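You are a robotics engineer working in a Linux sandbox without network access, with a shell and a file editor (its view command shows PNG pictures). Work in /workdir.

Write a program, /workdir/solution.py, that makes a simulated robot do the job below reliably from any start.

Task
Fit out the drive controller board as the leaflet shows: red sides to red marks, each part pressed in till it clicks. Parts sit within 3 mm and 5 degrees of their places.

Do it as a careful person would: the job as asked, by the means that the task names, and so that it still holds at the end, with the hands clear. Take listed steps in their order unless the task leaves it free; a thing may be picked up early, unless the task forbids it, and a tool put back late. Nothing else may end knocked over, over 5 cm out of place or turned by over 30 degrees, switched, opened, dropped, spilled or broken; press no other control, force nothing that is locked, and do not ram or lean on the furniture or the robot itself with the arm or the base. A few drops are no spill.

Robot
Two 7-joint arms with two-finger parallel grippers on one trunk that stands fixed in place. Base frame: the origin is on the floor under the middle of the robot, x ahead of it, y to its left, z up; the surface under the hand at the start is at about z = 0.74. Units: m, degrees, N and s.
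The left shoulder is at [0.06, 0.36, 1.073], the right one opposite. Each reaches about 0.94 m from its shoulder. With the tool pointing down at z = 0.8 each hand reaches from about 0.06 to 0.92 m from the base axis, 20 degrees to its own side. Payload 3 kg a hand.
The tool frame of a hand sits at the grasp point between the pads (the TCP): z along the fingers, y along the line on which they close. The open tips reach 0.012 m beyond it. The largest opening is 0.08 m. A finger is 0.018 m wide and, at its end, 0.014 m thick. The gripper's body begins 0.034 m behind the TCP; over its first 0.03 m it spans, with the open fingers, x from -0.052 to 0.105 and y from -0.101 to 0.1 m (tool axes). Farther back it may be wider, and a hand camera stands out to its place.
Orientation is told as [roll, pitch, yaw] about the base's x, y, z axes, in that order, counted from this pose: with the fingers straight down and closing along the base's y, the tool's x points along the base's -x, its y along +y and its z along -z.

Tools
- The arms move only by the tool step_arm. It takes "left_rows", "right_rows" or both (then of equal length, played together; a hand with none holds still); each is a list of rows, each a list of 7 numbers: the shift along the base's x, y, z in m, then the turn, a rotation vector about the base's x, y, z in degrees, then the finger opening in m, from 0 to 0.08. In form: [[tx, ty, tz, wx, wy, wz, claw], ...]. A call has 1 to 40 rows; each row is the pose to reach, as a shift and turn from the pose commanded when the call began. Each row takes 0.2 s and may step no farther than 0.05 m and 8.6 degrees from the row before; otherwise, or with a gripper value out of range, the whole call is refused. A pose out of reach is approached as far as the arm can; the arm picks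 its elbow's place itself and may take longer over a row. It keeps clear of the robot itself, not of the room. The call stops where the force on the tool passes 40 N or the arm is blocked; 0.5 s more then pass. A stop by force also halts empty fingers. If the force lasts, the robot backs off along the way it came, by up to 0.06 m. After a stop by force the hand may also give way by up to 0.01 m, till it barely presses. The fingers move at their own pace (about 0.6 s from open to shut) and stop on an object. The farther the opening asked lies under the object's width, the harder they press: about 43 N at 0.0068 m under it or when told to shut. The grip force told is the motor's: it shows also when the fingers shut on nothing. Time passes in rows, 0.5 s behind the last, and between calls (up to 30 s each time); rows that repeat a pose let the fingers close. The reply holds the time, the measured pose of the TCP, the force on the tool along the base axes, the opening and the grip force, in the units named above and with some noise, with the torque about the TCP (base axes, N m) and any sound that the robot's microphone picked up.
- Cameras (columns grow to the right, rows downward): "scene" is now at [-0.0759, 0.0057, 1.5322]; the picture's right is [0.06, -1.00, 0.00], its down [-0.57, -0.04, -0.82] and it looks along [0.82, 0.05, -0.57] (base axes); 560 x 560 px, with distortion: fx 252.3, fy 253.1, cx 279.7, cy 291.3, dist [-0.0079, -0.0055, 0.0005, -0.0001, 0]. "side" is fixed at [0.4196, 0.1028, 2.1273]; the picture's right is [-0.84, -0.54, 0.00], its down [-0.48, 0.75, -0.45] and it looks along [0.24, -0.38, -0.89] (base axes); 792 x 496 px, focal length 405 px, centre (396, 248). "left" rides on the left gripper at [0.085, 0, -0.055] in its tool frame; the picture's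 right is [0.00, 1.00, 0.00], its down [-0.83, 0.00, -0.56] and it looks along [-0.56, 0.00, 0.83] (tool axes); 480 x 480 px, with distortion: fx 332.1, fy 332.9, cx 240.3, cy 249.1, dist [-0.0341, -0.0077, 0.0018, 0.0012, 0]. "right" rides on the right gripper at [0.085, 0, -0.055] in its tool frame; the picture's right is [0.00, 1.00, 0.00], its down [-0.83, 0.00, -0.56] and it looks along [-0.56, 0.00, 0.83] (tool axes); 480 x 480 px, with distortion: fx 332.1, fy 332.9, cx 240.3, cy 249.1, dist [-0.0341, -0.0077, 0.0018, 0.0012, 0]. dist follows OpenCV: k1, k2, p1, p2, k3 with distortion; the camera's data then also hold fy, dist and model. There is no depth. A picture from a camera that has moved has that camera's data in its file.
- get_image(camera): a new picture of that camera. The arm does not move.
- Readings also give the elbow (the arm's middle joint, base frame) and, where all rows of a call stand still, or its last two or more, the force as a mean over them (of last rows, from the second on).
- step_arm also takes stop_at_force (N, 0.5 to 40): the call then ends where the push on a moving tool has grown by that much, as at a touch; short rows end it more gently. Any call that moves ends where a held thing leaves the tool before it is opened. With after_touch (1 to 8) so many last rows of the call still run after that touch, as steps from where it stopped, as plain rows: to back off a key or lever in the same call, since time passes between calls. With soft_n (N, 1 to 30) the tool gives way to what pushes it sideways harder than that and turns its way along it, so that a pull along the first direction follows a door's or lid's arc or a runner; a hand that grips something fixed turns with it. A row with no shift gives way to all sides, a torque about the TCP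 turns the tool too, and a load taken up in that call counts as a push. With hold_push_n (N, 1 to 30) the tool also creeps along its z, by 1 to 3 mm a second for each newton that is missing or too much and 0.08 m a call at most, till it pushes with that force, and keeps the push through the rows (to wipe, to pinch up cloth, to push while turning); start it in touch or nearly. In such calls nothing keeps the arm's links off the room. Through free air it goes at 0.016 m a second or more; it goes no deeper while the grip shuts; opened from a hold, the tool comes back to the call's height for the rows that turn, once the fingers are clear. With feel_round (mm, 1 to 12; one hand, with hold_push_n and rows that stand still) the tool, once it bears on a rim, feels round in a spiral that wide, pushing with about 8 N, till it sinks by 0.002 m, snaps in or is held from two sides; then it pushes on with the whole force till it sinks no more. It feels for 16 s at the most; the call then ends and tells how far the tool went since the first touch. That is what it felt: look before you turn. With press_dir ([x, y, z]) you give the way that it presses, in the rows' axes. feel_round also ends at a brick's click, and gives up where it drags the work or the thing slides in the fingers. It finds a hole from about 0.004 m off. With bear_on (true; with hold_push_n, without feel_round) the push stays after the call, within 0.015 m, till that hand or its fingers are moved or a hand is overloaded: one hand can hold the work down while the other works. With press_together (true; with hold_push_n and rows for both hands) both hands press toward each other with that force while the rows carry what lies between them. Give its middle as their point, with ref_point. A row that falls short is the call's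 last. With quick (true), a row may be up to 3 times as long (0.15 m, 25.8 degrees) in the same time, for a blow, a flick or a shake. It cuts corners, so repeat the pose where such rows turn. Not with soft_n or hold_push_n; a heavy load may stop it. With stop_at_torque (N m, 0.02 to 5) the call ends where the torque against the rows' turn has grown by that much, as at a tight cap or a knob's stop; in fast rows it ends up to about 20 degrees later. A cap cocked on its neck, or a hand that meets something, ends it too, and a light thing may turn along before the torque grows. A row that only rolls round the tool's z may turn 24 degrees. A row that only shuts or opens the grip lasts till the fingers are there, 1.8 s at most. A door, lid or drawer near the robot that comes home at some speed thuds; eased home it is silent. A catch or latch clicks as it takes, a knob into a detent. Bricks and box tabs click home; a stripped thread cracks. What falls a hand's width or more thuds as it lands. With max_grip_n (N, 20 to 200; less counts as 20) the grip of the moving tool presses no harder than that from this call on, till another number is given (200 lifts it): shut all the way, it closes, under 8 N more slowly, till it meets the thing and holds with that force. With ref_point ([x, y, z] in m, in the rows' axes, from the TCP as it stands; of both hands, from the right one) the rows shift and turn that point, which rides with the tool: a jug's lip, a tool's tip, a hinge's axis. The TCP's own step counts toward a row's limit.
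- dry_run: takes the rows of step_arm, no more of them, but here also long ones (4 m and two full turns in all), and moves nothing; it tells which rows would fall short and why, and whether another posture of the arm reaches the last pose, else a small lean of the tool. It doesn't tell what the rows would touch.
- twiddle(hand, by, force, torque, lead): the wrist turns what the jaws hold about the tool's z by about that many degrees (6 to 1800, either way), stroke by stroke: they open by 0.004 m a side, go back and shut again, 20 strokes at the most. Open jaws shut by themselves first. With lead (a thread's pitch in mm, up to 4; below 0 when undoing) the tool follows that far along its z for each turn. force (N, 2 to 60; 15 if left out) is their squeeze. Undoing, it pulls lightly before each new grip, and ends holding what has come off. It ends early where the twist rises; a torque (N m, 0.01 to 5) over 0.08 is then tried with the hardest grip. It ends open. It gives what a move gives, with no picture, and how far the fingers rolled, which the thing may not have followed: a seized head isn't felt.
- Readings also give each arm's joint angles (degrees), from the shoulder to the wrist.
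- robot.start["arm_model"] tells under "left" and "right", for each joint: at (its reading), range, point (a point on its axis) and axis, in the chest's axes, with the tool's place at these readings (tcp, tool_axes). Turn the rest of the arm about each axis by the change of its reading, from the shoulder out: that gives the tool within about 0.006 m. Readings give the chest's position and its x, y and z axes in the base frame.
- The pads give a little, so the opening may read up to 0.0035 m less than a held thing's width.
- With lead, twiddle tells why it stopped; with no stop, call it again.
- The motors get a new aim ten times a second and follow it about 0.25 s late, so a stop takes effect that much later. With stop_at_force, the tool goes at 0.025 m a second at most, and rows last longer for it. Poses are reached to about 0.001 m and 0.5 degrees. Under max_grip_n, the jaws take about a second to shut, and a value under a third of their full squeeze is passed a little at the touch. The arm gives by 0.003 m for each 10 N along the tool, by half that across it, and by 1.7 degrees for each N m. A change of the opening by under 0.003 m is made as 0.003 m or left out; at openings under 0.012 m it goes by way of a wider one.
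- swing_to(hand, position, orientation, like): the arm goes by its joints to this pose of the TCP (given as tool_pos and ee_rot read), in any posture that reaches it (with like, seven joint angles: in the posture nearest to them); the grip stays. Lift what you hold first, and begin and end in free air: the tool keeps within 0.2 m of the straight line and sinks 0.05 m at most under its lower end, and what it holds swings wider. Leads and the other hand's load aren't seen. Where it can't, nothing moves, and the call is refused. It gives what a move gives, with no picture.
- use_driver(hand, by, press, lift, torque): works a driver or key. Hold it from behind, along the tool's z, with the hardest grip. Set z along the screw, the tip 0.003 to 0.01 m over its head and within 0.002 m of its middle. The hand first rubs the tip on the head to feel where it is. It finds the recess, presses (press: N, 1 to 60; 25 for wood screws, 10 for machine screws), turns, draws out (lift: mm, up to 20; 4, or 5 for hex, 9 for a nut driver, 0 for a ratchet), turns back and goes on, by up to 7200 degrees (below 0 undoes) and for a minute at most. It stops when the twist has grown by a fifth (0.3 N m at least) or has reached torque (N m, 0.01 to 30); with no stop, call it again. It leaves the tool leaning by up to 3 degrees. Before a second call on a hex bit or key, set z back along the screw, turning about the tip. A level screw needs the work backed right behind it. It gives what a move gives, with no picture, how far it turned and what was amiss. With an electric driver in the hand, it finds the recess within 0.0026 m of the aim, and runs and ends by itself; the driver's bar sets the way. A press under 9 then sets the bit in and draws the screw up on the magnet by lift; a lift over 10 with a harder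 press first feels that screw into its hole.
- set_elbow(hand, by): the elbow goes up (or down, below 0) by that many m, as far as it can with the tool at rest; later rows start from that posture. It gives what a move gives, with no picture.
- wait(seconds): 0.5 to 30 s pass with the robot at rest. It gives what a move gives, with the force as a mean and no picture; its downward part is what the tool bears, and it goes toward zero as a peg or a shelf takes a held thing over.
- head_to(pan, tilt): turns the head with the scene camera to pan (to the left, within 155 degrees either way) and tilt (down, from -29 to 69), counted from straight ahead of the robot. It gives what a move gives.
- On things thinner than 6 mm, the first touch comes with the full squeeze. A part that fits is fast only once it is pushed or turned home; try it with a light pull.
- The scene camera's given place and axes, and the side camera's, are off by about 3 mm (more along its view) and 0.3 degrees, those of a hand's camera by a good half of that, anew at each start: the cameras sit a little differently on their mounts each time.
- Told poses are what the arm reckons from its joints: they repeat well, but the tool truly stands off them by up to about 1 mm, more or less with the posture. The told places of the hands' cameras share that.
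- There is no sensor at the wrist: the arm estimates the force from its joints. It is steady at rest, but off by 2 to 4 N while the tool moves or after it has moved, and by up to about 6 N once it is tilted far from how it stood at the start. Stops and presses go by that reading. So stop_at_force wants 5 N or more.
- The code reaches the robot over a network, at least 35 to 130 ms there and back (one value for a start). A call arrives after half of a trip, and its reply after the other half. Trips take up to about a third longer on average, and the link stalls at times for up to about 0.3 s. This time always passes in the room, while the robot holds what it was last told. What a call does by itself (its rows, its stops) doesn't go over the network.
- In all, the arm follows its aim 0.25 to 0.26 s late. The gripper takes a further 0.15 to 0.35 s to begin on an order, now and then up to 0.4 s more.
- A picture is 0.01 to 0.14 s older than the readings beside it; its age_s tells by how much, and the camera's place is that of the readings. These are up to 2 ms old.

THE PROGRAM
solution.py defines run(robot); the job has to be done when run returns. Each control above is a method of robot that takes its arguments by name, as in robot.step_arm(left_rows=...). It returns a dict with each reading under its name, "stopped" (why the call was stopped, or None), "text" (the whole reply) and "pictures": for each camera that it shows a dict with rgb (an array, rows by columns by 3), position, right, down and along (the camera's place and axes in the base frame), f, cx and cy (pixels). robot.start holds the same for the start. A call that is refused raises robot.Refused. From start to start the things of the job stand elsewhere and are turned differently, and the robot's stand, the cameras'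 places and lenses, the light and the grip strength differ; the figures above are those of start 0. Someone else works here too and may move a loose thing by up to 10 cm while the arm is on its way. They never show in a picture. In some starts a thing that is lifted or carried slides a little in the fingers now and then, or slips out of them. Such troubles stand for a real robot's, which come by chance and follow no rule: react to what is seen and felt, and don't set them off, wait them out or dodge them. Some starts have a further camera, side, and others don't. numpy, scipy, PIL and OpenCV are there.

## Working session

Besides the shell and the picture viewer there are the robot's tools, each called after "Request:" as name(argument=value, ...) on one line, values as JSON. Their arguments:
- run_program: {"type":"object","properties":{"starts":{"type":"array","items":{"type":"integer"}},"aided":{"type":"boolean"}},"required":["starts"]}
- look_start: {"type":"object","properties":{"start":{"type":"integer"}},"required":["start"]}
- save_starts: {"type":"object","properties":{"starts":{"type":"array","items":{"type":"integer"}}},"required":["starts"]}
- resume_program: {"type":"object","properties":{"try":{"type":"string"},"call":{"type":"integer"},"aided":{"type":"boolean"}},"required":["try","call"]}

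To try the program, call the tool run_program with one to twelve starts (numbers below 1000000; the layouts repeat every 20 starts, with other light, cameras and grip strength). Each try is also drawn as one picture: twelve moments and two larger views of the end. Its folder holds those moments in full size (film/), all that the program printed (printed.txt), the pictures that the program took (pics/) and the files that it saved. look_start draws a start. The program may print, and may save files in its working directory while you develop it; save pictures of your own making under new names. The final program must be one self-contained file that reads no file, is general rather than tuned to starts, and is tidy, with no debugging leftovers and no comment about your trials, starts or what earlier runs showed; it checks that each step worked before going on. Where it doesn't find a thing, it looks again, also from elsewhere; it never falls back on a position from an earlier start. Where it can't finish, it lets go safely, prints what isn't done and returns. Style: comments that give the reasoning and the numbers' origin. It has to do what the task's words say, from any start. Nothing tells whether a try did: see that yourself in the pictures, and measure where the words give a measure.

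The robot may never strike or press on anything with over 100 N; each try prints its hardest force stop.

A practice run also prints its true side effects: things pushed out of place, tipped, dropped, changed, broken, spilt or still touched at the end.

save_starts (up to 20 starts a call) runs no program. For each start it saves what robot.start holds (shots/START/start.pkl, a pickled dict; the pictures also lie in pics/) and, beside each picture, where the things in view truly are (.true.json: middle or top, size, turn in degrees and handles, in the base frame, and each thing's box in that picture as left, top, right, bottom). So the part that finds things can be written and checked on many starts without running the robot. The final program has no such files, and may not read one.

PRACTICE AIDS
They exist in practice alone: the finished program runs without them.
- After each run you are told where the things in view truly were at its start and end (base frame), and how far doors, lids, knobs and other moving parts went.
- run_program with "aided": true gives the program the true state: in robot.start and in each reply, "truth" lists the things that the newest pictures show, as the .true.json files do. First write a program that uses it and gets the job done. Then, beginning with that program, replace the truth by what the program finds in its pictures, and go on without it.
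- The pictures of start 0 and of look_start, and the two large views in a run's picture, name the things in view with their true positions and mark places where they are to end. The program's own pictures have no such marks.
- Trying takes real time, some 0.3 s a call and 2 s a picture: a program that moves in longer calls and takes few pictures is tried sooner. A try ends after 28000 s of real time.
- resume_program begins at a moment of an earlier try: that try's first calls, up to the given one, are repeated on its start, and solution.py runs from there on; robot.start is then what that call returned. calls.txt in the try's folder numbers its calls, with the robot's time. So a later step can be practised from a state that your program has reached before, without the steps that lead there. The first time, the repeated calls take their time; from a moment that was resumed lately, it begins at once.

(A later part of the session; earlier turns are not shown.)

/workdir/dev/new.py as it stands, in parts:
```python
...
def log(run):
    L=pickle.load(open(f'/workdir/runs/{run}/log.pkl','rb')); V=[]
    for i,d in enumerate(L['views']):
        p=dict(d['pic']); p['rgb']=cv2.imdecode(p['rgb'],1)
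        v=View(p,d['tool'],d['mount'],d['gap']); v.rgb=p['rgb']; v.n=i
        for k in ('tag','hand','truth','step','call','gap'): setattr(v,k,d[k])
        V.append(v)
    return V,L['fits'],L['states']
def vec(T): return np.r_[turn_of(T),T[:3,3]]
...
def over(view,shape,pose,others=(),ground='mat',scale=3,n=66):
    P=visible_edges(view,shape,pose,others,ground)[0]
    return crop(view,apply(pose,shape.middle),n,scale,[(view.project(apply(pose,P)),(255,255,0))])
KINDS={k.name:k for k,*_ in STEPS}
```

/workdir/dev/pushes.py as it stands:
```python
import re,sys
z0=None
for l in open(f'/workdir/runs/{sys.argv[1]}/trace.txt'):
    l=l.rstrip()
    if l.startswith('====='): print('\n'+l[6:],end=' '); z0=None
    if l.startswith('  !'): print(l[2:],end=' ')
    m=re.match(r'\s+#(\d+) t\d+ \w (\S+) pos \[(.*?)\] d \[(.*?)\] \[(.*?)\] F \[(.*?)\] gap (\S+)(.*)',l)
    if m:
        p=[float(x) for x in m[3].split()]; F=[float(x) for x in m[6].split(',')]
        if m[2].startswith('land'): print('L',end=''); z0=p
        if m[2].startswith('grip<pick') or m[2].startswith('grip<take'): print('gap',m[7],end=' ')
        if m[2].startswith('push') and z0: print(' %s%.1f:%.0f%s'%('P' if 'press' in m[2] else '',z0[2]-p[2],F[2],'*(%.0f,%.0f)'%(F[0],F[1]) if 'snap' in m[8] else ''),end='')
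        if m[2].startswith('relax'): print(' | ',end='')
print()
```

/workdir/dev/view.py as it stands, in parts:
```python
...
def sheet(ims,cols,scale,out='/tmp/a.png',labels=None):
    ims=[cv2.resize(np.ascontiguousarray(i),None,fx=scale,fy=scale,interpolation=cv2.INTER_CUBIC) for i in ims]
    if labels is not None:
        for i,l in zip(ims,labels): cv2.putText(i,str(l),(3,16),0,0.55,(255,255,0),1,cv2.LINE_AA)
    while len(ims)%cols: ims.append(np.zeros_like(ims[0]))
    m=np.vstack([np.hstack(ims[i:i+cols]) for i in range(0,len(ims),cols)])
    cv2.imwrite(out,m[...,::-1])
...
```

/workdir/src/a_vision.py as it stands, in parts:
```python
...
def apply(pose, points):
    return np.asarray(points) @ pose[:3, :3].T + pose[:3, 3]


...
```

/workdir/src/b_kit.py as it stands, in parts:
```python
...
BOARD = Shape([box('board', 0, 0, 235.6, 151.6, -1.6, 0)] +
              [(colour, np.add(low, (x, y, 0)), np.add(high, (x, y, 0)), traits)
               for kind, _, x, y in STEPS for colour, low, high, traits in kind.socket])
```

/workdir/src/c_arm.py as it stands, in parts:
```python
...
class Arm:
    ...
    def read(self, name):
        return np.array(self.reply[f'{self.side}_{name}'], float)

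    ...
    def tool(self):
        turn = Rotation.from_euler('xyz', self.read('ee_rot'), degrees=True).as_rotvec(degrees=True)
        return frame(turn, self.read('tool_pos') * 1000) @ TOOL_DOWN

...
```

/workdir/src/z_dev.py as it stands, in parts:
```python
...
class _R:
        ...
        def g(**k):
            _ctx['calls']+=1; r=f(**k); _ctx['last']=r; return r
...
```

View /tmp/010_start5.png

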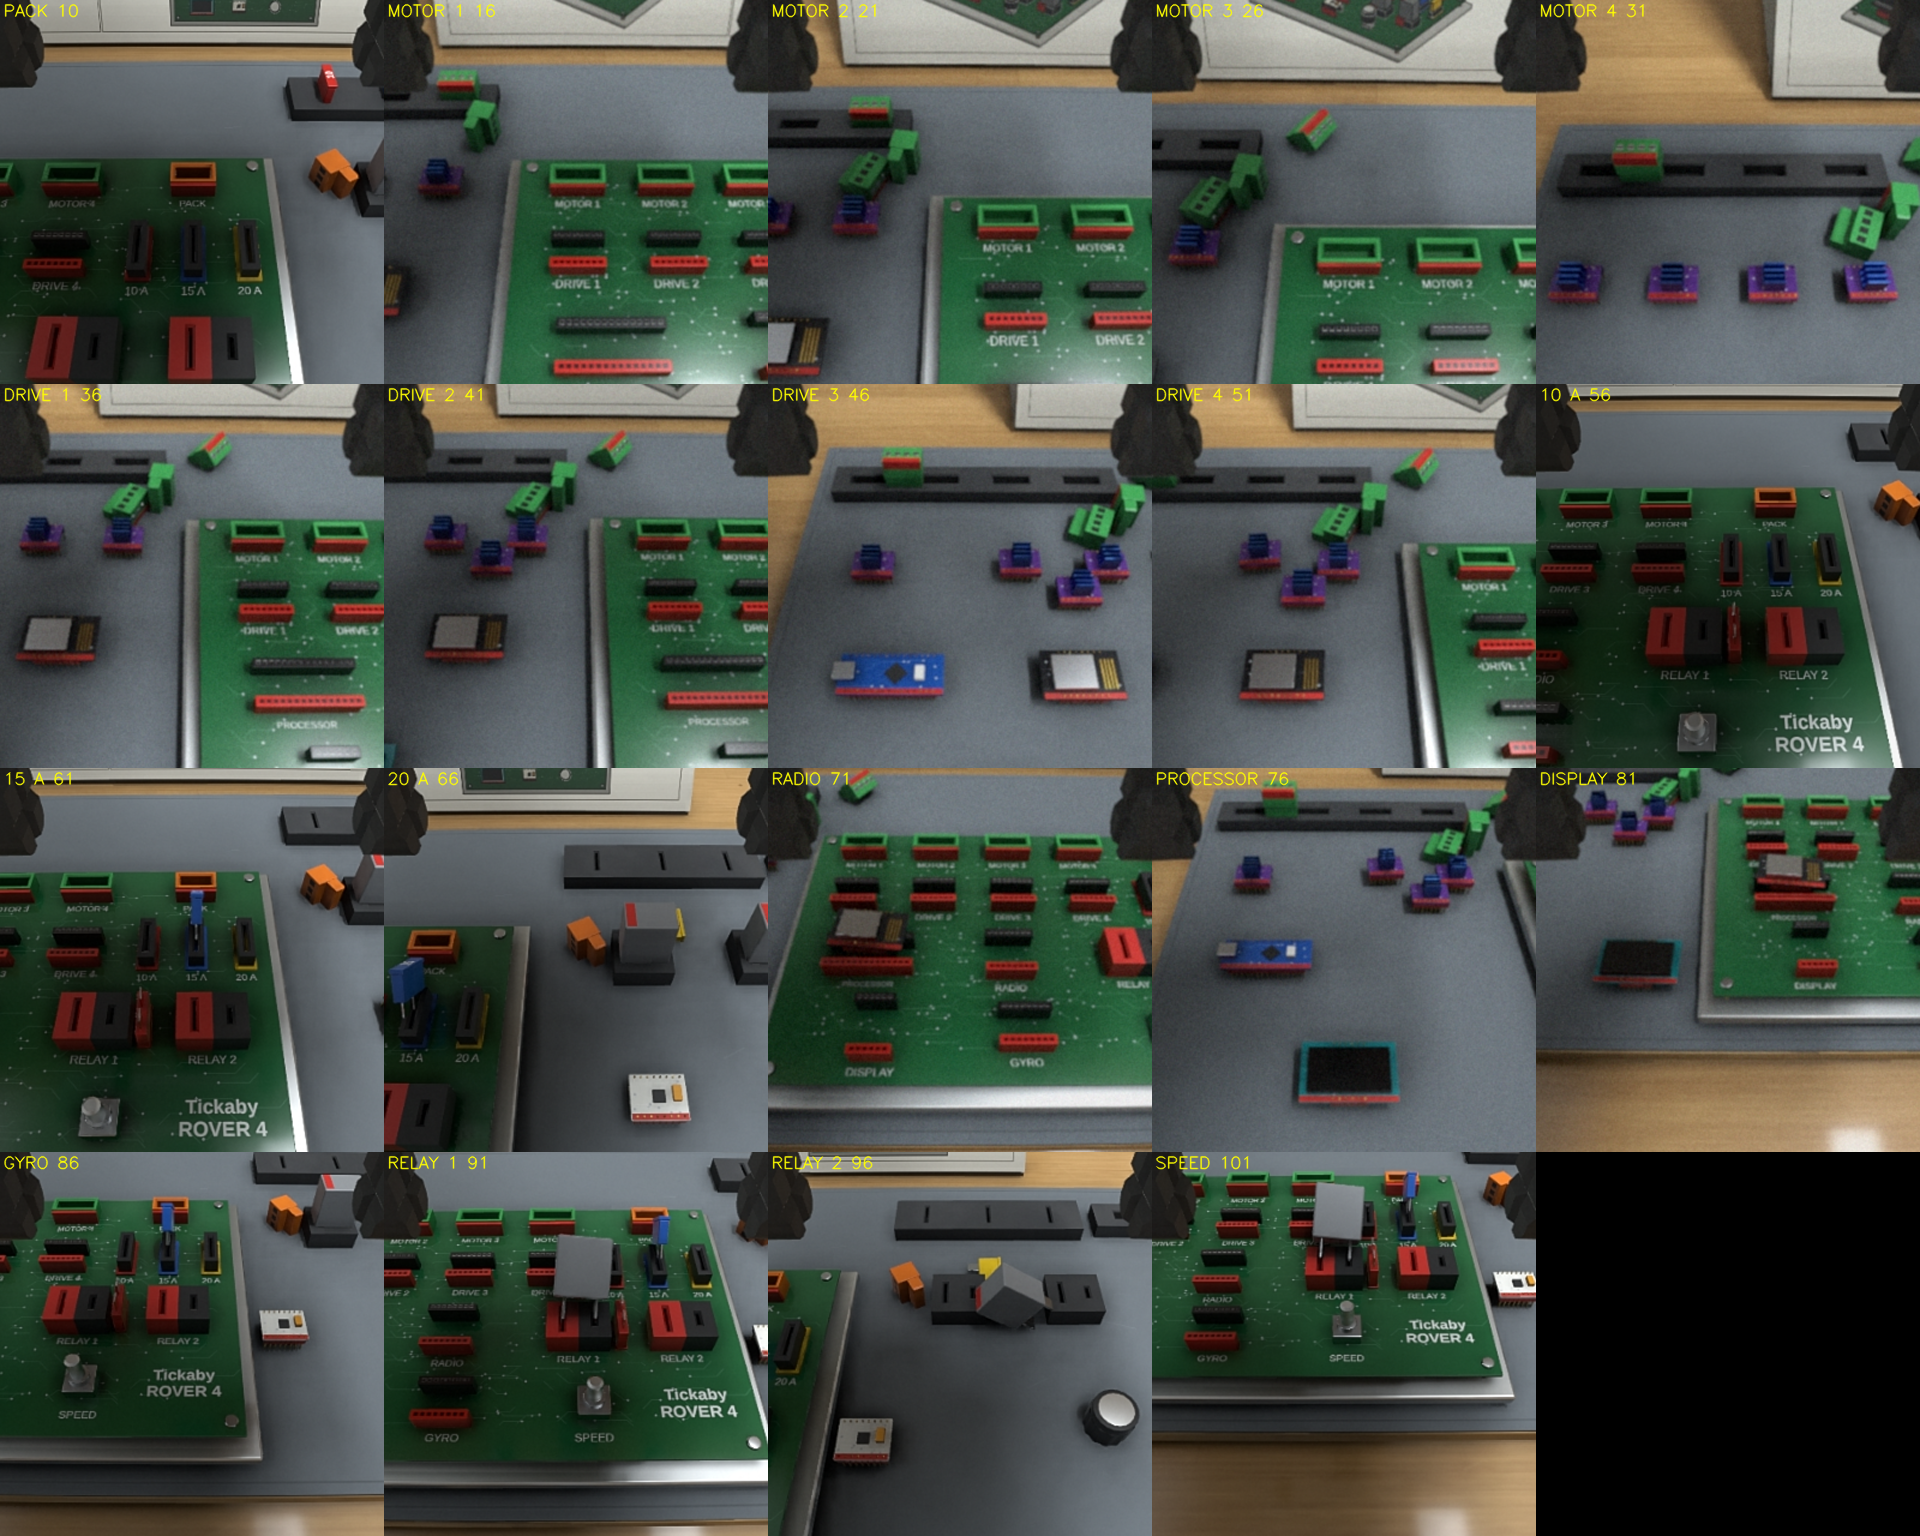

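```bash
cd /workdir && for r in runs/00[789]* runs/010*; do awk -v r=$r '/=====/{s=$2" "$3} /left the tool/{print r, s, $0}' $r/trace.txt | cut -c1-230; done; python dev/pushes.py 010_start15 | head -12; sed -n '/===== DRIVE 2/,/===== DRIVE 3/p' runs/010_start15/trace.txt | grep -E "FIT|MATCH" | cut -c1-200
```

```text
runs/008_start3 MOTOR 2   #87 t143 l land<insert pos [752.2  -4.7 803. ] d [-0.45 -0.02  0.47] [-0.2, -3.2, -0.1] F [1.4, -0.6, 1.1] gap 0.0 NOT THERE ['stopped in row 5 (left hand): the held thing left the tool; the commanded pos
runs/008_start3 SPEED #578   #586 t897 r travel<insert pos [ 674.5 -255.6  828.4] d [  38.01 -150.44    0.07] [-0.3, 0.1, -0.2] F [-2.2, 0.2, 1.6] gap 0.0 NOT THERE ['stops so far: 36, the hardest at 48 N', 'stopped in row 4 (righ
runs/008_start4 MOTOR 4   #124 t203 l travel<insert pos [807.1  44.6 837.8] d [ 50.87 138.8    0.49] [-0.1, -15.8, 0.9] F [0.0, 1.0, -0.4] gap 0.0 NOT THERE ['stopped in row 4 (left hand): the held thing left the tool; the command
runs/008_start4 MOTOR 4   #144 t236 l travel<insert pos [757.9 -89.6 837.2] d [ 1.9   4.99 -0.09] [0.2, -15.7, 0.9] F [-0.7, 1.1, -0.7] gap 0.0 NOT THERE ['stopped in row 8 (left hand): the held thing left the tool; the commanded 
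runs/010_start10 PACK #25   #35 t70 r travel<insert pos [ 755.7 -151.1  817.7] d [ 0.22  0.57 -0.05] [-0.3, 0.5, 0.4] F [-0.5, -0.8, -0.7] gap 0.0 NOT THERE ['stopped in row 7 (right hand): the held thing left the tool; the comman

PACK #25 gap 15.3 L 7.7:-0 8.1:4 8.2:11 8.4:17 9.1:24*(-6,-1) | 
MOTOR 1 #48 gap 20.4 LL 6.8:0 8.3:5 8.5:10 9.5:15*(-0,-0) | 
MOTOR 2 #72 gap 20.4 L 7.3:-0 8.1:5 8.3:11 9.2:14*(0,2) | 
MOTOR 3 #92 gap 20.4 LLLLL 7.5:0 8.4:4 8.6:10 9.5:13*(1,1) | 
MOTOR 4 #116 gap 20.4 L 7.1:1 8.5:6 8.7:11 8.8:15 9.9:16*(4,-2) | 
DRIVE 1 #137 gap 8.1 L 3.0:10 3.4:15 4.7:18 5.5:23 8.4:25*(-0,2) | 
DRIVE 2 #158 gap 8.1 L 1.2:10 1.7:16 | LLL 1.5:12 1.9:18 | LLLL 1.2:13 1.4:17 | LL 1.3:12 1.6:16 | LL 0.8:14 0.8:19 | LLL 1.8:12 2.6:15 | 
DRIVE 3 #220 gap 8.1 LLLLLL 3.0:8 3.1:14 3.2:21 3.4:27 3.6:32 | LLLL 3.4:7 3.8:12 4.2:19 5.6:21 6.3:28 9.1:2*(1,-0) | 
DRIVE 4 #259 gap 8.1 LL 2.7:9 2.8:14 3.0:20 3.2:26 3.0:32 | LLLLL 2.3:8 2.7:14 4.8:16 7.7:18*(-2,0) | 
10 A #293 gap 4.2 !DROP u 0.88 [ 728.73 -126.85  816.83] 
15 A #310 gap 4.2 !DROP u 1.01 [ 716.59 -136.01  804.68] 
  MATCH driver pick<do 0.90 [  0.     0.   -90.   762.   187.61 750.83]
  FIT driver pick<do [33] d [-0.    0.   -0.15 -0.07  0.09  0.  ] sup 0.88 at [762.08 187.69 750.83]
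  FIT driver pick<do [33, 34] d [ 0.    0.   -0.08 -0.06  0.05  0.1 ] sup 0.89 at [762.05 187.67 750.93]
  MATCH BOARD measure<insert 0.39 [ -0.01  -0.01 -90.12 691.57 -55.14 768.02]
  FIT BOARD measure<insert [35] d [-0.01 -0.   -0.05  0.42 -0.08 -0.04] sup 0.93 at [691.49 -55.56 767.98]
  FIT driver measure<insert [35] d [-0.14 -0.   -0.01 -0.1   0.05  0.03] sup 0.44 at [-0.06  0.1  23.44]
  MATCH BOARD measure<insert 0.39 [ -0.02   0.   -90.17 691.49 -55.56 767.98]
  FIT BOARD measure<insert [36] d [ 0.03  0.   -0.03 -0.22 -0.11 -0.01] sup 0.91 at [691.38 -55.34 767.96]
  FIT driver measure<insert [36] d [-0.16 -0.   -0.   -0.02  0.07  0.03] sup 0.41 at [-0.13  0.12 23.41]
  MATCH BOARD measure<insert 0.38 [  0.    -0.02 -90.2  691.38 -55.34 767.96]
  FIT BOARD measure<insert [37] d [ 0.    0.02  0.11  0.07 -0.21 -0.12] sup 0.92 at [691.17 -55.4  767.84]
  FIT driver measure<insert [37] d [-0.07 -0.    0.    0.01  0.03  0.01] sup 0.41 at [-0.16  0.11 23.39]
  MATCH BOARD measure<insert 0.40 [  0.02  -0.01 -90.1  692.37 -55.4  767.84]
  FIT BOARD measure<insert [38] d [ 0.02 -0.02 -0.08  0.03  0.31  0.09] sup 0.91 at [691.48 -55.44 767.92]
  FIT driver measure<insert [38] d [-0.04  0.    0.   -0.01 -0.    0.01] sup 0.40 at [-0.15  0.12 23.39]
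  MATCH BOARD measure<insert 0.38 [  0.02  -0.04 -90.17 690.28 -55.44 767.92]
  FIT BOARD measure<insert [39] d [-0.   -0.01  0.17 -0.08 -0.65 -0.13] sup 0.94 at [690.82 -55.35 767.8 ]
  FIT driver measure<insert [39] d [-0.01  0.    0.    0.01 -0.01  0.  ] sup 0.40 at [-0.14  0.11 23.38]
  MATCH BOARD measure<insert 0.38 [  0.01  -0.05 -90.   690.82 -55.35 767.8 ]
  FIT BOARD measure<insert [40] d [-0.06  0.04 -0.02 -0.14  0.24  0.13] sup 0.91 at [691.06 -55.21 767.93]
  FIT driver measure<insert [40] d [-0.01 -0.    0.    0.01 -0.01  0.  ] sup 0.39 at [-0.13  0.1  23.38]
```

```bash
cd /workdir && cat > /tmp/s.py <<'E'
exec(open('/workdir/dev/new.py').read())
import os
for run in sorted(os.listdir('runs')):
    if run<'007': continue
    V,F,S=log(run)
    for f in F:
        if f['in_hand']:
            d=vec(inv(f['prior'])@f['pose'])
            if np.abs(d[:3]).max()>1.5 or np.abs(d[3:]).max()>.7 or (f['support']<.5 and 'fuse' not in f['name']): print(run,f['step'],f['views'],d,'%.2f'%f['support'])
E
python /tmp/s.py
```

```text
007_start16 PACK [10] [-0.15 -0.01 -0.   -0.06  0.1   0.04] 0.39
007_start16 MOTOR 4 [30] [-0.1  -0.02  0.   -0.06  0.15  0.11] 0.44
007_start16 RELAY 1 [86] [-0.15 -0.04 -0.   -0.06  0.13  0.04] 0.49
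007_start16 RELAY 1 [87] [-0.01 -0.02 -0.01 -0.03  0.06  0.02] 0.48
008_start1 RELAY 2 [80] [-0.06  0.04 -0.01  0.05 -0.01  0.  ] 0.49
008_start2 MOTOR 1 [15] [-0.1  -0.02  0.01 -0.02  0.09  0.04] 0.45
008_start2 MOTOR 2 [19] [-0.2  -0.02  0.01 -0.03  0.16  0.07] 0.41
008_start2 MOTOR 3 [23] [-0.1  -0.03  0.01 -0.03  0.11  0.06] 0.45
008_start2 MOTOR 4 [27] [-0.27 -0.    0.    0.01  0.19  0.1 ] 0.25
008_start3 PACK [10] [-0.02  0.   -0.    0.01  0.08  0.02] 0.26
008_start3 MOTOR 1 [15] [ 0.11 -0.03  0.01 -0.06 -0.03  0.  ] 0.44
008_start3 MOTOR 2 [25] [-0.03 -0.03  0.   -0.09  0.05  0.03] 0.45
008_start3 MOTOR 2 [26] [-0.01  0.   -0.   -0.01 -0.04 -0.01] 0.18
008_start3 MOTOR 2 [27] [-0.04  0.01 -0.    0.01  0.04  0.02] 0.11
008_start3 MOTOR 2 [28] [ 0.01 -0.    0.   -0.01  0.    0.  ] 0.07
008_start3 MOTOR 2 [29] [ 0.02  0.01 -0.    0.01 -0.01 -0.  ] 0.06
008_start3 MOTOR 2 [30] [ 0.07  0.01 -0.    0.   -0.07 -0.03] 0.09
008_start3 MOTOR 3 [36] [-0.   -0.   -0.   -0.01 -0.   -0.  ] 0.01
008_start4 PACK [10] [ 0.22 -0.03  0.01 -0.09 -0.17 -0.06] 0.27
008_start4 RELAY 1 [92] [-0.06 -0.11  0.   -0.19  0.03  0.02] 0.22
008_start4 RELAY 1 [93] [-0.05 -0.05  0.   -0.08  0.04  0.01] 0.18
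008_start4 RELAY 2 [97] [-0.06 -0.1  -0.   -0.18  0.03  0.02] 0.48
010_start10 MOTOR 1 [17] [-0.66  0.03 -0.01  0.05  0.48  0.17] 0.34
010_start11 PACK [10] [-0.29 -0.01 -0.01 -0.09  0.24  0.08] 0.48
010_start11 MOTOR 1 [15] [-0.08 -0.03  0.01 -0.06  0.1   0.05] 0.47
010_start11 MOTOR 3 [23] [ 0.01 -0.02  0.   -0.06  0.07  0.05] 0.50
010_start11 MOTOR 4 [27] [-0.12  0.01 -0.    0.02  0.12  0.08] 0.38
010_start12 PACK [10] [-0.2  -0.02  0.   -0.09  0.19  0.07] 0.50
010_start12 MOTOR 1 [15] [ 0.29 -0.   -0.01 -0.06 -0.17 -0.06] 0.48
010_start12 MOTOR 1 [16] [ 0.08 -0.01 -0.01 -0.06 -0.03 -0.  ] 0.46
010_start12 MOTOR 2 [22] [ 0.05 -0.   -0.01 -0.06 -0.02 -0.  ] 0.46
010_start12 MOTOR 3 [26] [ 0.25 -0.04  0.02 -0.06 -0.15 -0.05] 0.48
010_start12 MOTOR 4 [31] [ 0.11 -0.02  0.01 -0.04 -0.04 -0.01] 0.48
010_start12 MOTOR 4 [32] [ 0.04 -0.01  0.   -0.03  0.01  0.01] 0.48
010_start13 PACK [10] [-0.07  0.02 -0.    0.07  0.09  0.03] 0.47
010_start13 MOTOR 3 [23] [-0.01 -0.   -0.01 -0.04  0.06  0.04] 0.48
010_start14 MOTOR 1 [15] [-0.06  0.02  0.    0.08  0.06  0.03] 0.47
010_start14 MOTOR 2 [19] [-0.28  0.03 -0.01  0.05  0.2   0.07] 0.47
010_start14 MOTOR 3 [23] [ 0.14  0.01  0.01  0.06 -0.06 -0.01] 0.42
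010_start14 MOTOR 4 [27] [ 0.19  0.01 -0.    0.04 -0.09 -0.04] 0.46
010_start15 PACK [10] [-0.15 -0.   -0.   -0.01  0.07  0.03] 0.43
010_start15 MOTOR 1 [15] [-0.36 -0.   -0.   -0.02  0.3   0.13] 0.46
010_start15 MOTOR 2 [19] [-0.15 -0.01  0.   -0.02  0.14  0.07] 0.47
010_start15 MOTOR 3 [23] [-0.14 -0.    0.   -0.01  0.16  0.1 ] 0.41
010_start15 MOTOR 4 [27] [-0.01 -0.01  0.    0.    0.07  0.06] 0.39
010_start15 DRIVE 2 [35] [-0.14 -0.   -0.01 -0.1   0.05  0.03] 0.44
010_start15 DRIVE 2 [36] [-0.16 -0.   -0.   -0.02  0.07  0.03] 0.41
010_start15 DRIVE 2 [37] [-0.07 -0.    0.    0.01  0.03  0.01] 0.41
010_start15 DRIVE 2 [38] [-0.04  0.    0.   -0.01 -0.    0.01] 0.40
010_start15 DRIVE 2 [39] [-0.01  0.    0.    0.01 -0.01  0.  ] 0.40
010_start15 DRIVE 2 [40] [-0.01 -0.    0.    0.01 -0.01  0.  ] 0.39
010_start17 MOTOR 3 [25] [ 0.08 -0.01 -0.   -0.03  0.02  0.03] 0.47
010_start6 MOTOR 1 [15] [-0.63 -0.01 -0.   -0.07  0.43  0.18] 0.29
010_start6 MOTOR 2 [19] [-0.02 -0.    0.   -0.02 -0.06 -0.01] 0.19
010_start6 MOTOR 3 [23] [-0.54 -0.02  0.   -0.05  0.36  0.17] 0.29
010_start6 MOTOR 4 [27] [-0.17  0.   -0.   -0.01  0.19  0.12] 0.34
010_start7 RADIO [59] [ 0.05  0.01 -0.05 -0.18 -0.03 -0.02] 0.27
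010_start7 RADIO [60] [ 0.01  0.02 -0.02 -0.01 -0.01 -0.01] 0.21
010_start7 RADIO [61] [-0.01  0.01 -0.01 -0.    0.01 -0.  ] 0.25
010_start7 RELAY 1 [80] [-0.12  0.01 -0.03 -0.02  0.04  0.03] 0.48
010_start8 PACK [10] [-0.2  -0.   -0.01 -0.06  0.18  0.07] 0.48
010_start8 MOTOR 3 [26] [ 0.3  -0.01  0.01 -0.   -0.17 -0.07] 0.50
010_start8 MOTOR 3 [27] [ 0.07  0.01 -0.    0.01 -0.02 -0.  ] 0.50
010_start8 MOTOR 3 [28] [ 0.06 -0.    0.   -0.01 -0.    0.  ] 0.49
010_start8 MOTOR 3 [29] [ 0.04 -0.01 -0.   -0.01  0.01  0.01] 0.48
010_start8 MOTOR 4 [33] [ 0.36 -0.    0.   -0.01 -0.31 -0.17] 0.39
010_start8 RELAY 2 [86] [-0.28 -0.07 -0.   -0.13  0.15  0.06] 0.47
```

```bash
cd /workdir && cat > /tmp/s.py <<'E'
exec(open('/workdir/dev/new.py').read())
ims=[];lab=[]
for run,ns in (('010_start15',(31,35,40,44)),('010_start7',(59,61)),('010_start6',(19,)),('008_start4',(92,))):
    V,F,S=log(run)
    for n in ns:
        f=[f for f in F if f['in_hand'] and f['views']==[n]]
        if not f: print('no',n); continue
        f=f[0]; v=V[n]; k=KINDS[f['name']]
        b=[g for g in F if g['name']=='BOARD' and g['views']==[n]][0]['pose']
        ims.append(over(v,k.shape,v.tool@f['pose'],[(BOARD,b)],'board',3,80)); lab.append('%s %d'%(run,n))
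        w=v.tool@f['pose']
        t=min(v.truth,key=lambda t:norm(np.array(t.get('centre',[9,9,9]))*1000-apply(w,k.shape.middle)))
        print(run,n,v.gap,apply(w,k.shape.middle),vec(w)[:3],{a:b for a,b in t.items() if a not in('box','size')})
sheet(ims,4,1,labels=lab)
E
python /tmp/s.py
```

```text
010_start15 31 8.1 [713.77  34.41 790.96] [ -0.11  -0.03 -90.23] {'name': 'purple driver module', 'centre': [0.714, 0.035, 0.791], 'yaw': -90.0, 'tilt': 0, 'foot_top_z': [0.781, 0.801]}
010_start15 35 7.8 [713.72  -5.33 791.69] [  0.13  -0.29 -90.11] {'name': 'purple driver module', 'centre': [0.714, -0.005, 0.79], 'yaw': -90.0, 'tilt': 0, 'foot_top_z': [0.78, 0.8]}
010_start15 40 7.8 [713.18  -4.9  790.75] [  0.14  -0.14 -89.81] {'name': 'purple driver module', 'centre': [0.713, -0.005, 0.789], 'yaw': -90.0, 'tilt': 1, 'foot_top_z': [0.779, 0.799]}
no 44
010_start7 59 32.7 [675.39 -40.48 788.76] [ -0.2   -0.25 -90.05] {'name': 'black radio module', 'centre': [0.676, -0.04, 0.787], 'yaw': -90.0, 'tilt': 0, 'foot_top_z': [0.78, 0.793]}
010_start7 61 32.7 [676.51 -41.93 787.95] [  0.06  -0.15 -89.98] {'name': 'black radio module', 'centre': [0.677, -0.042, 0.786], 'yaw': -90.0, 'tilt': 0, 'foot_top_z': [0.779, 0.792]}
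010_start6 19 20.400000000000002 [754.44   1.53 790.89] [ -0.29  -0.35 -90.19] {'name': 'green terminal block', 'centre': [0.754, 0.002, 0.79], 'yaw': -90.0, 'tilt': 1, 'foot_top_z': [0.78, 0.8]}
008_start4 92 22.0 [ 683.54 -108.79  800.95] [ -0.06  -0.11 -89.3 ] {'name': 'grey relay', 'centre': [0.685, -0.109, 0.801], 'yaw': -89.0, 'tilt': 1, 'foot_top_z': [0.784, 0.819]}
```

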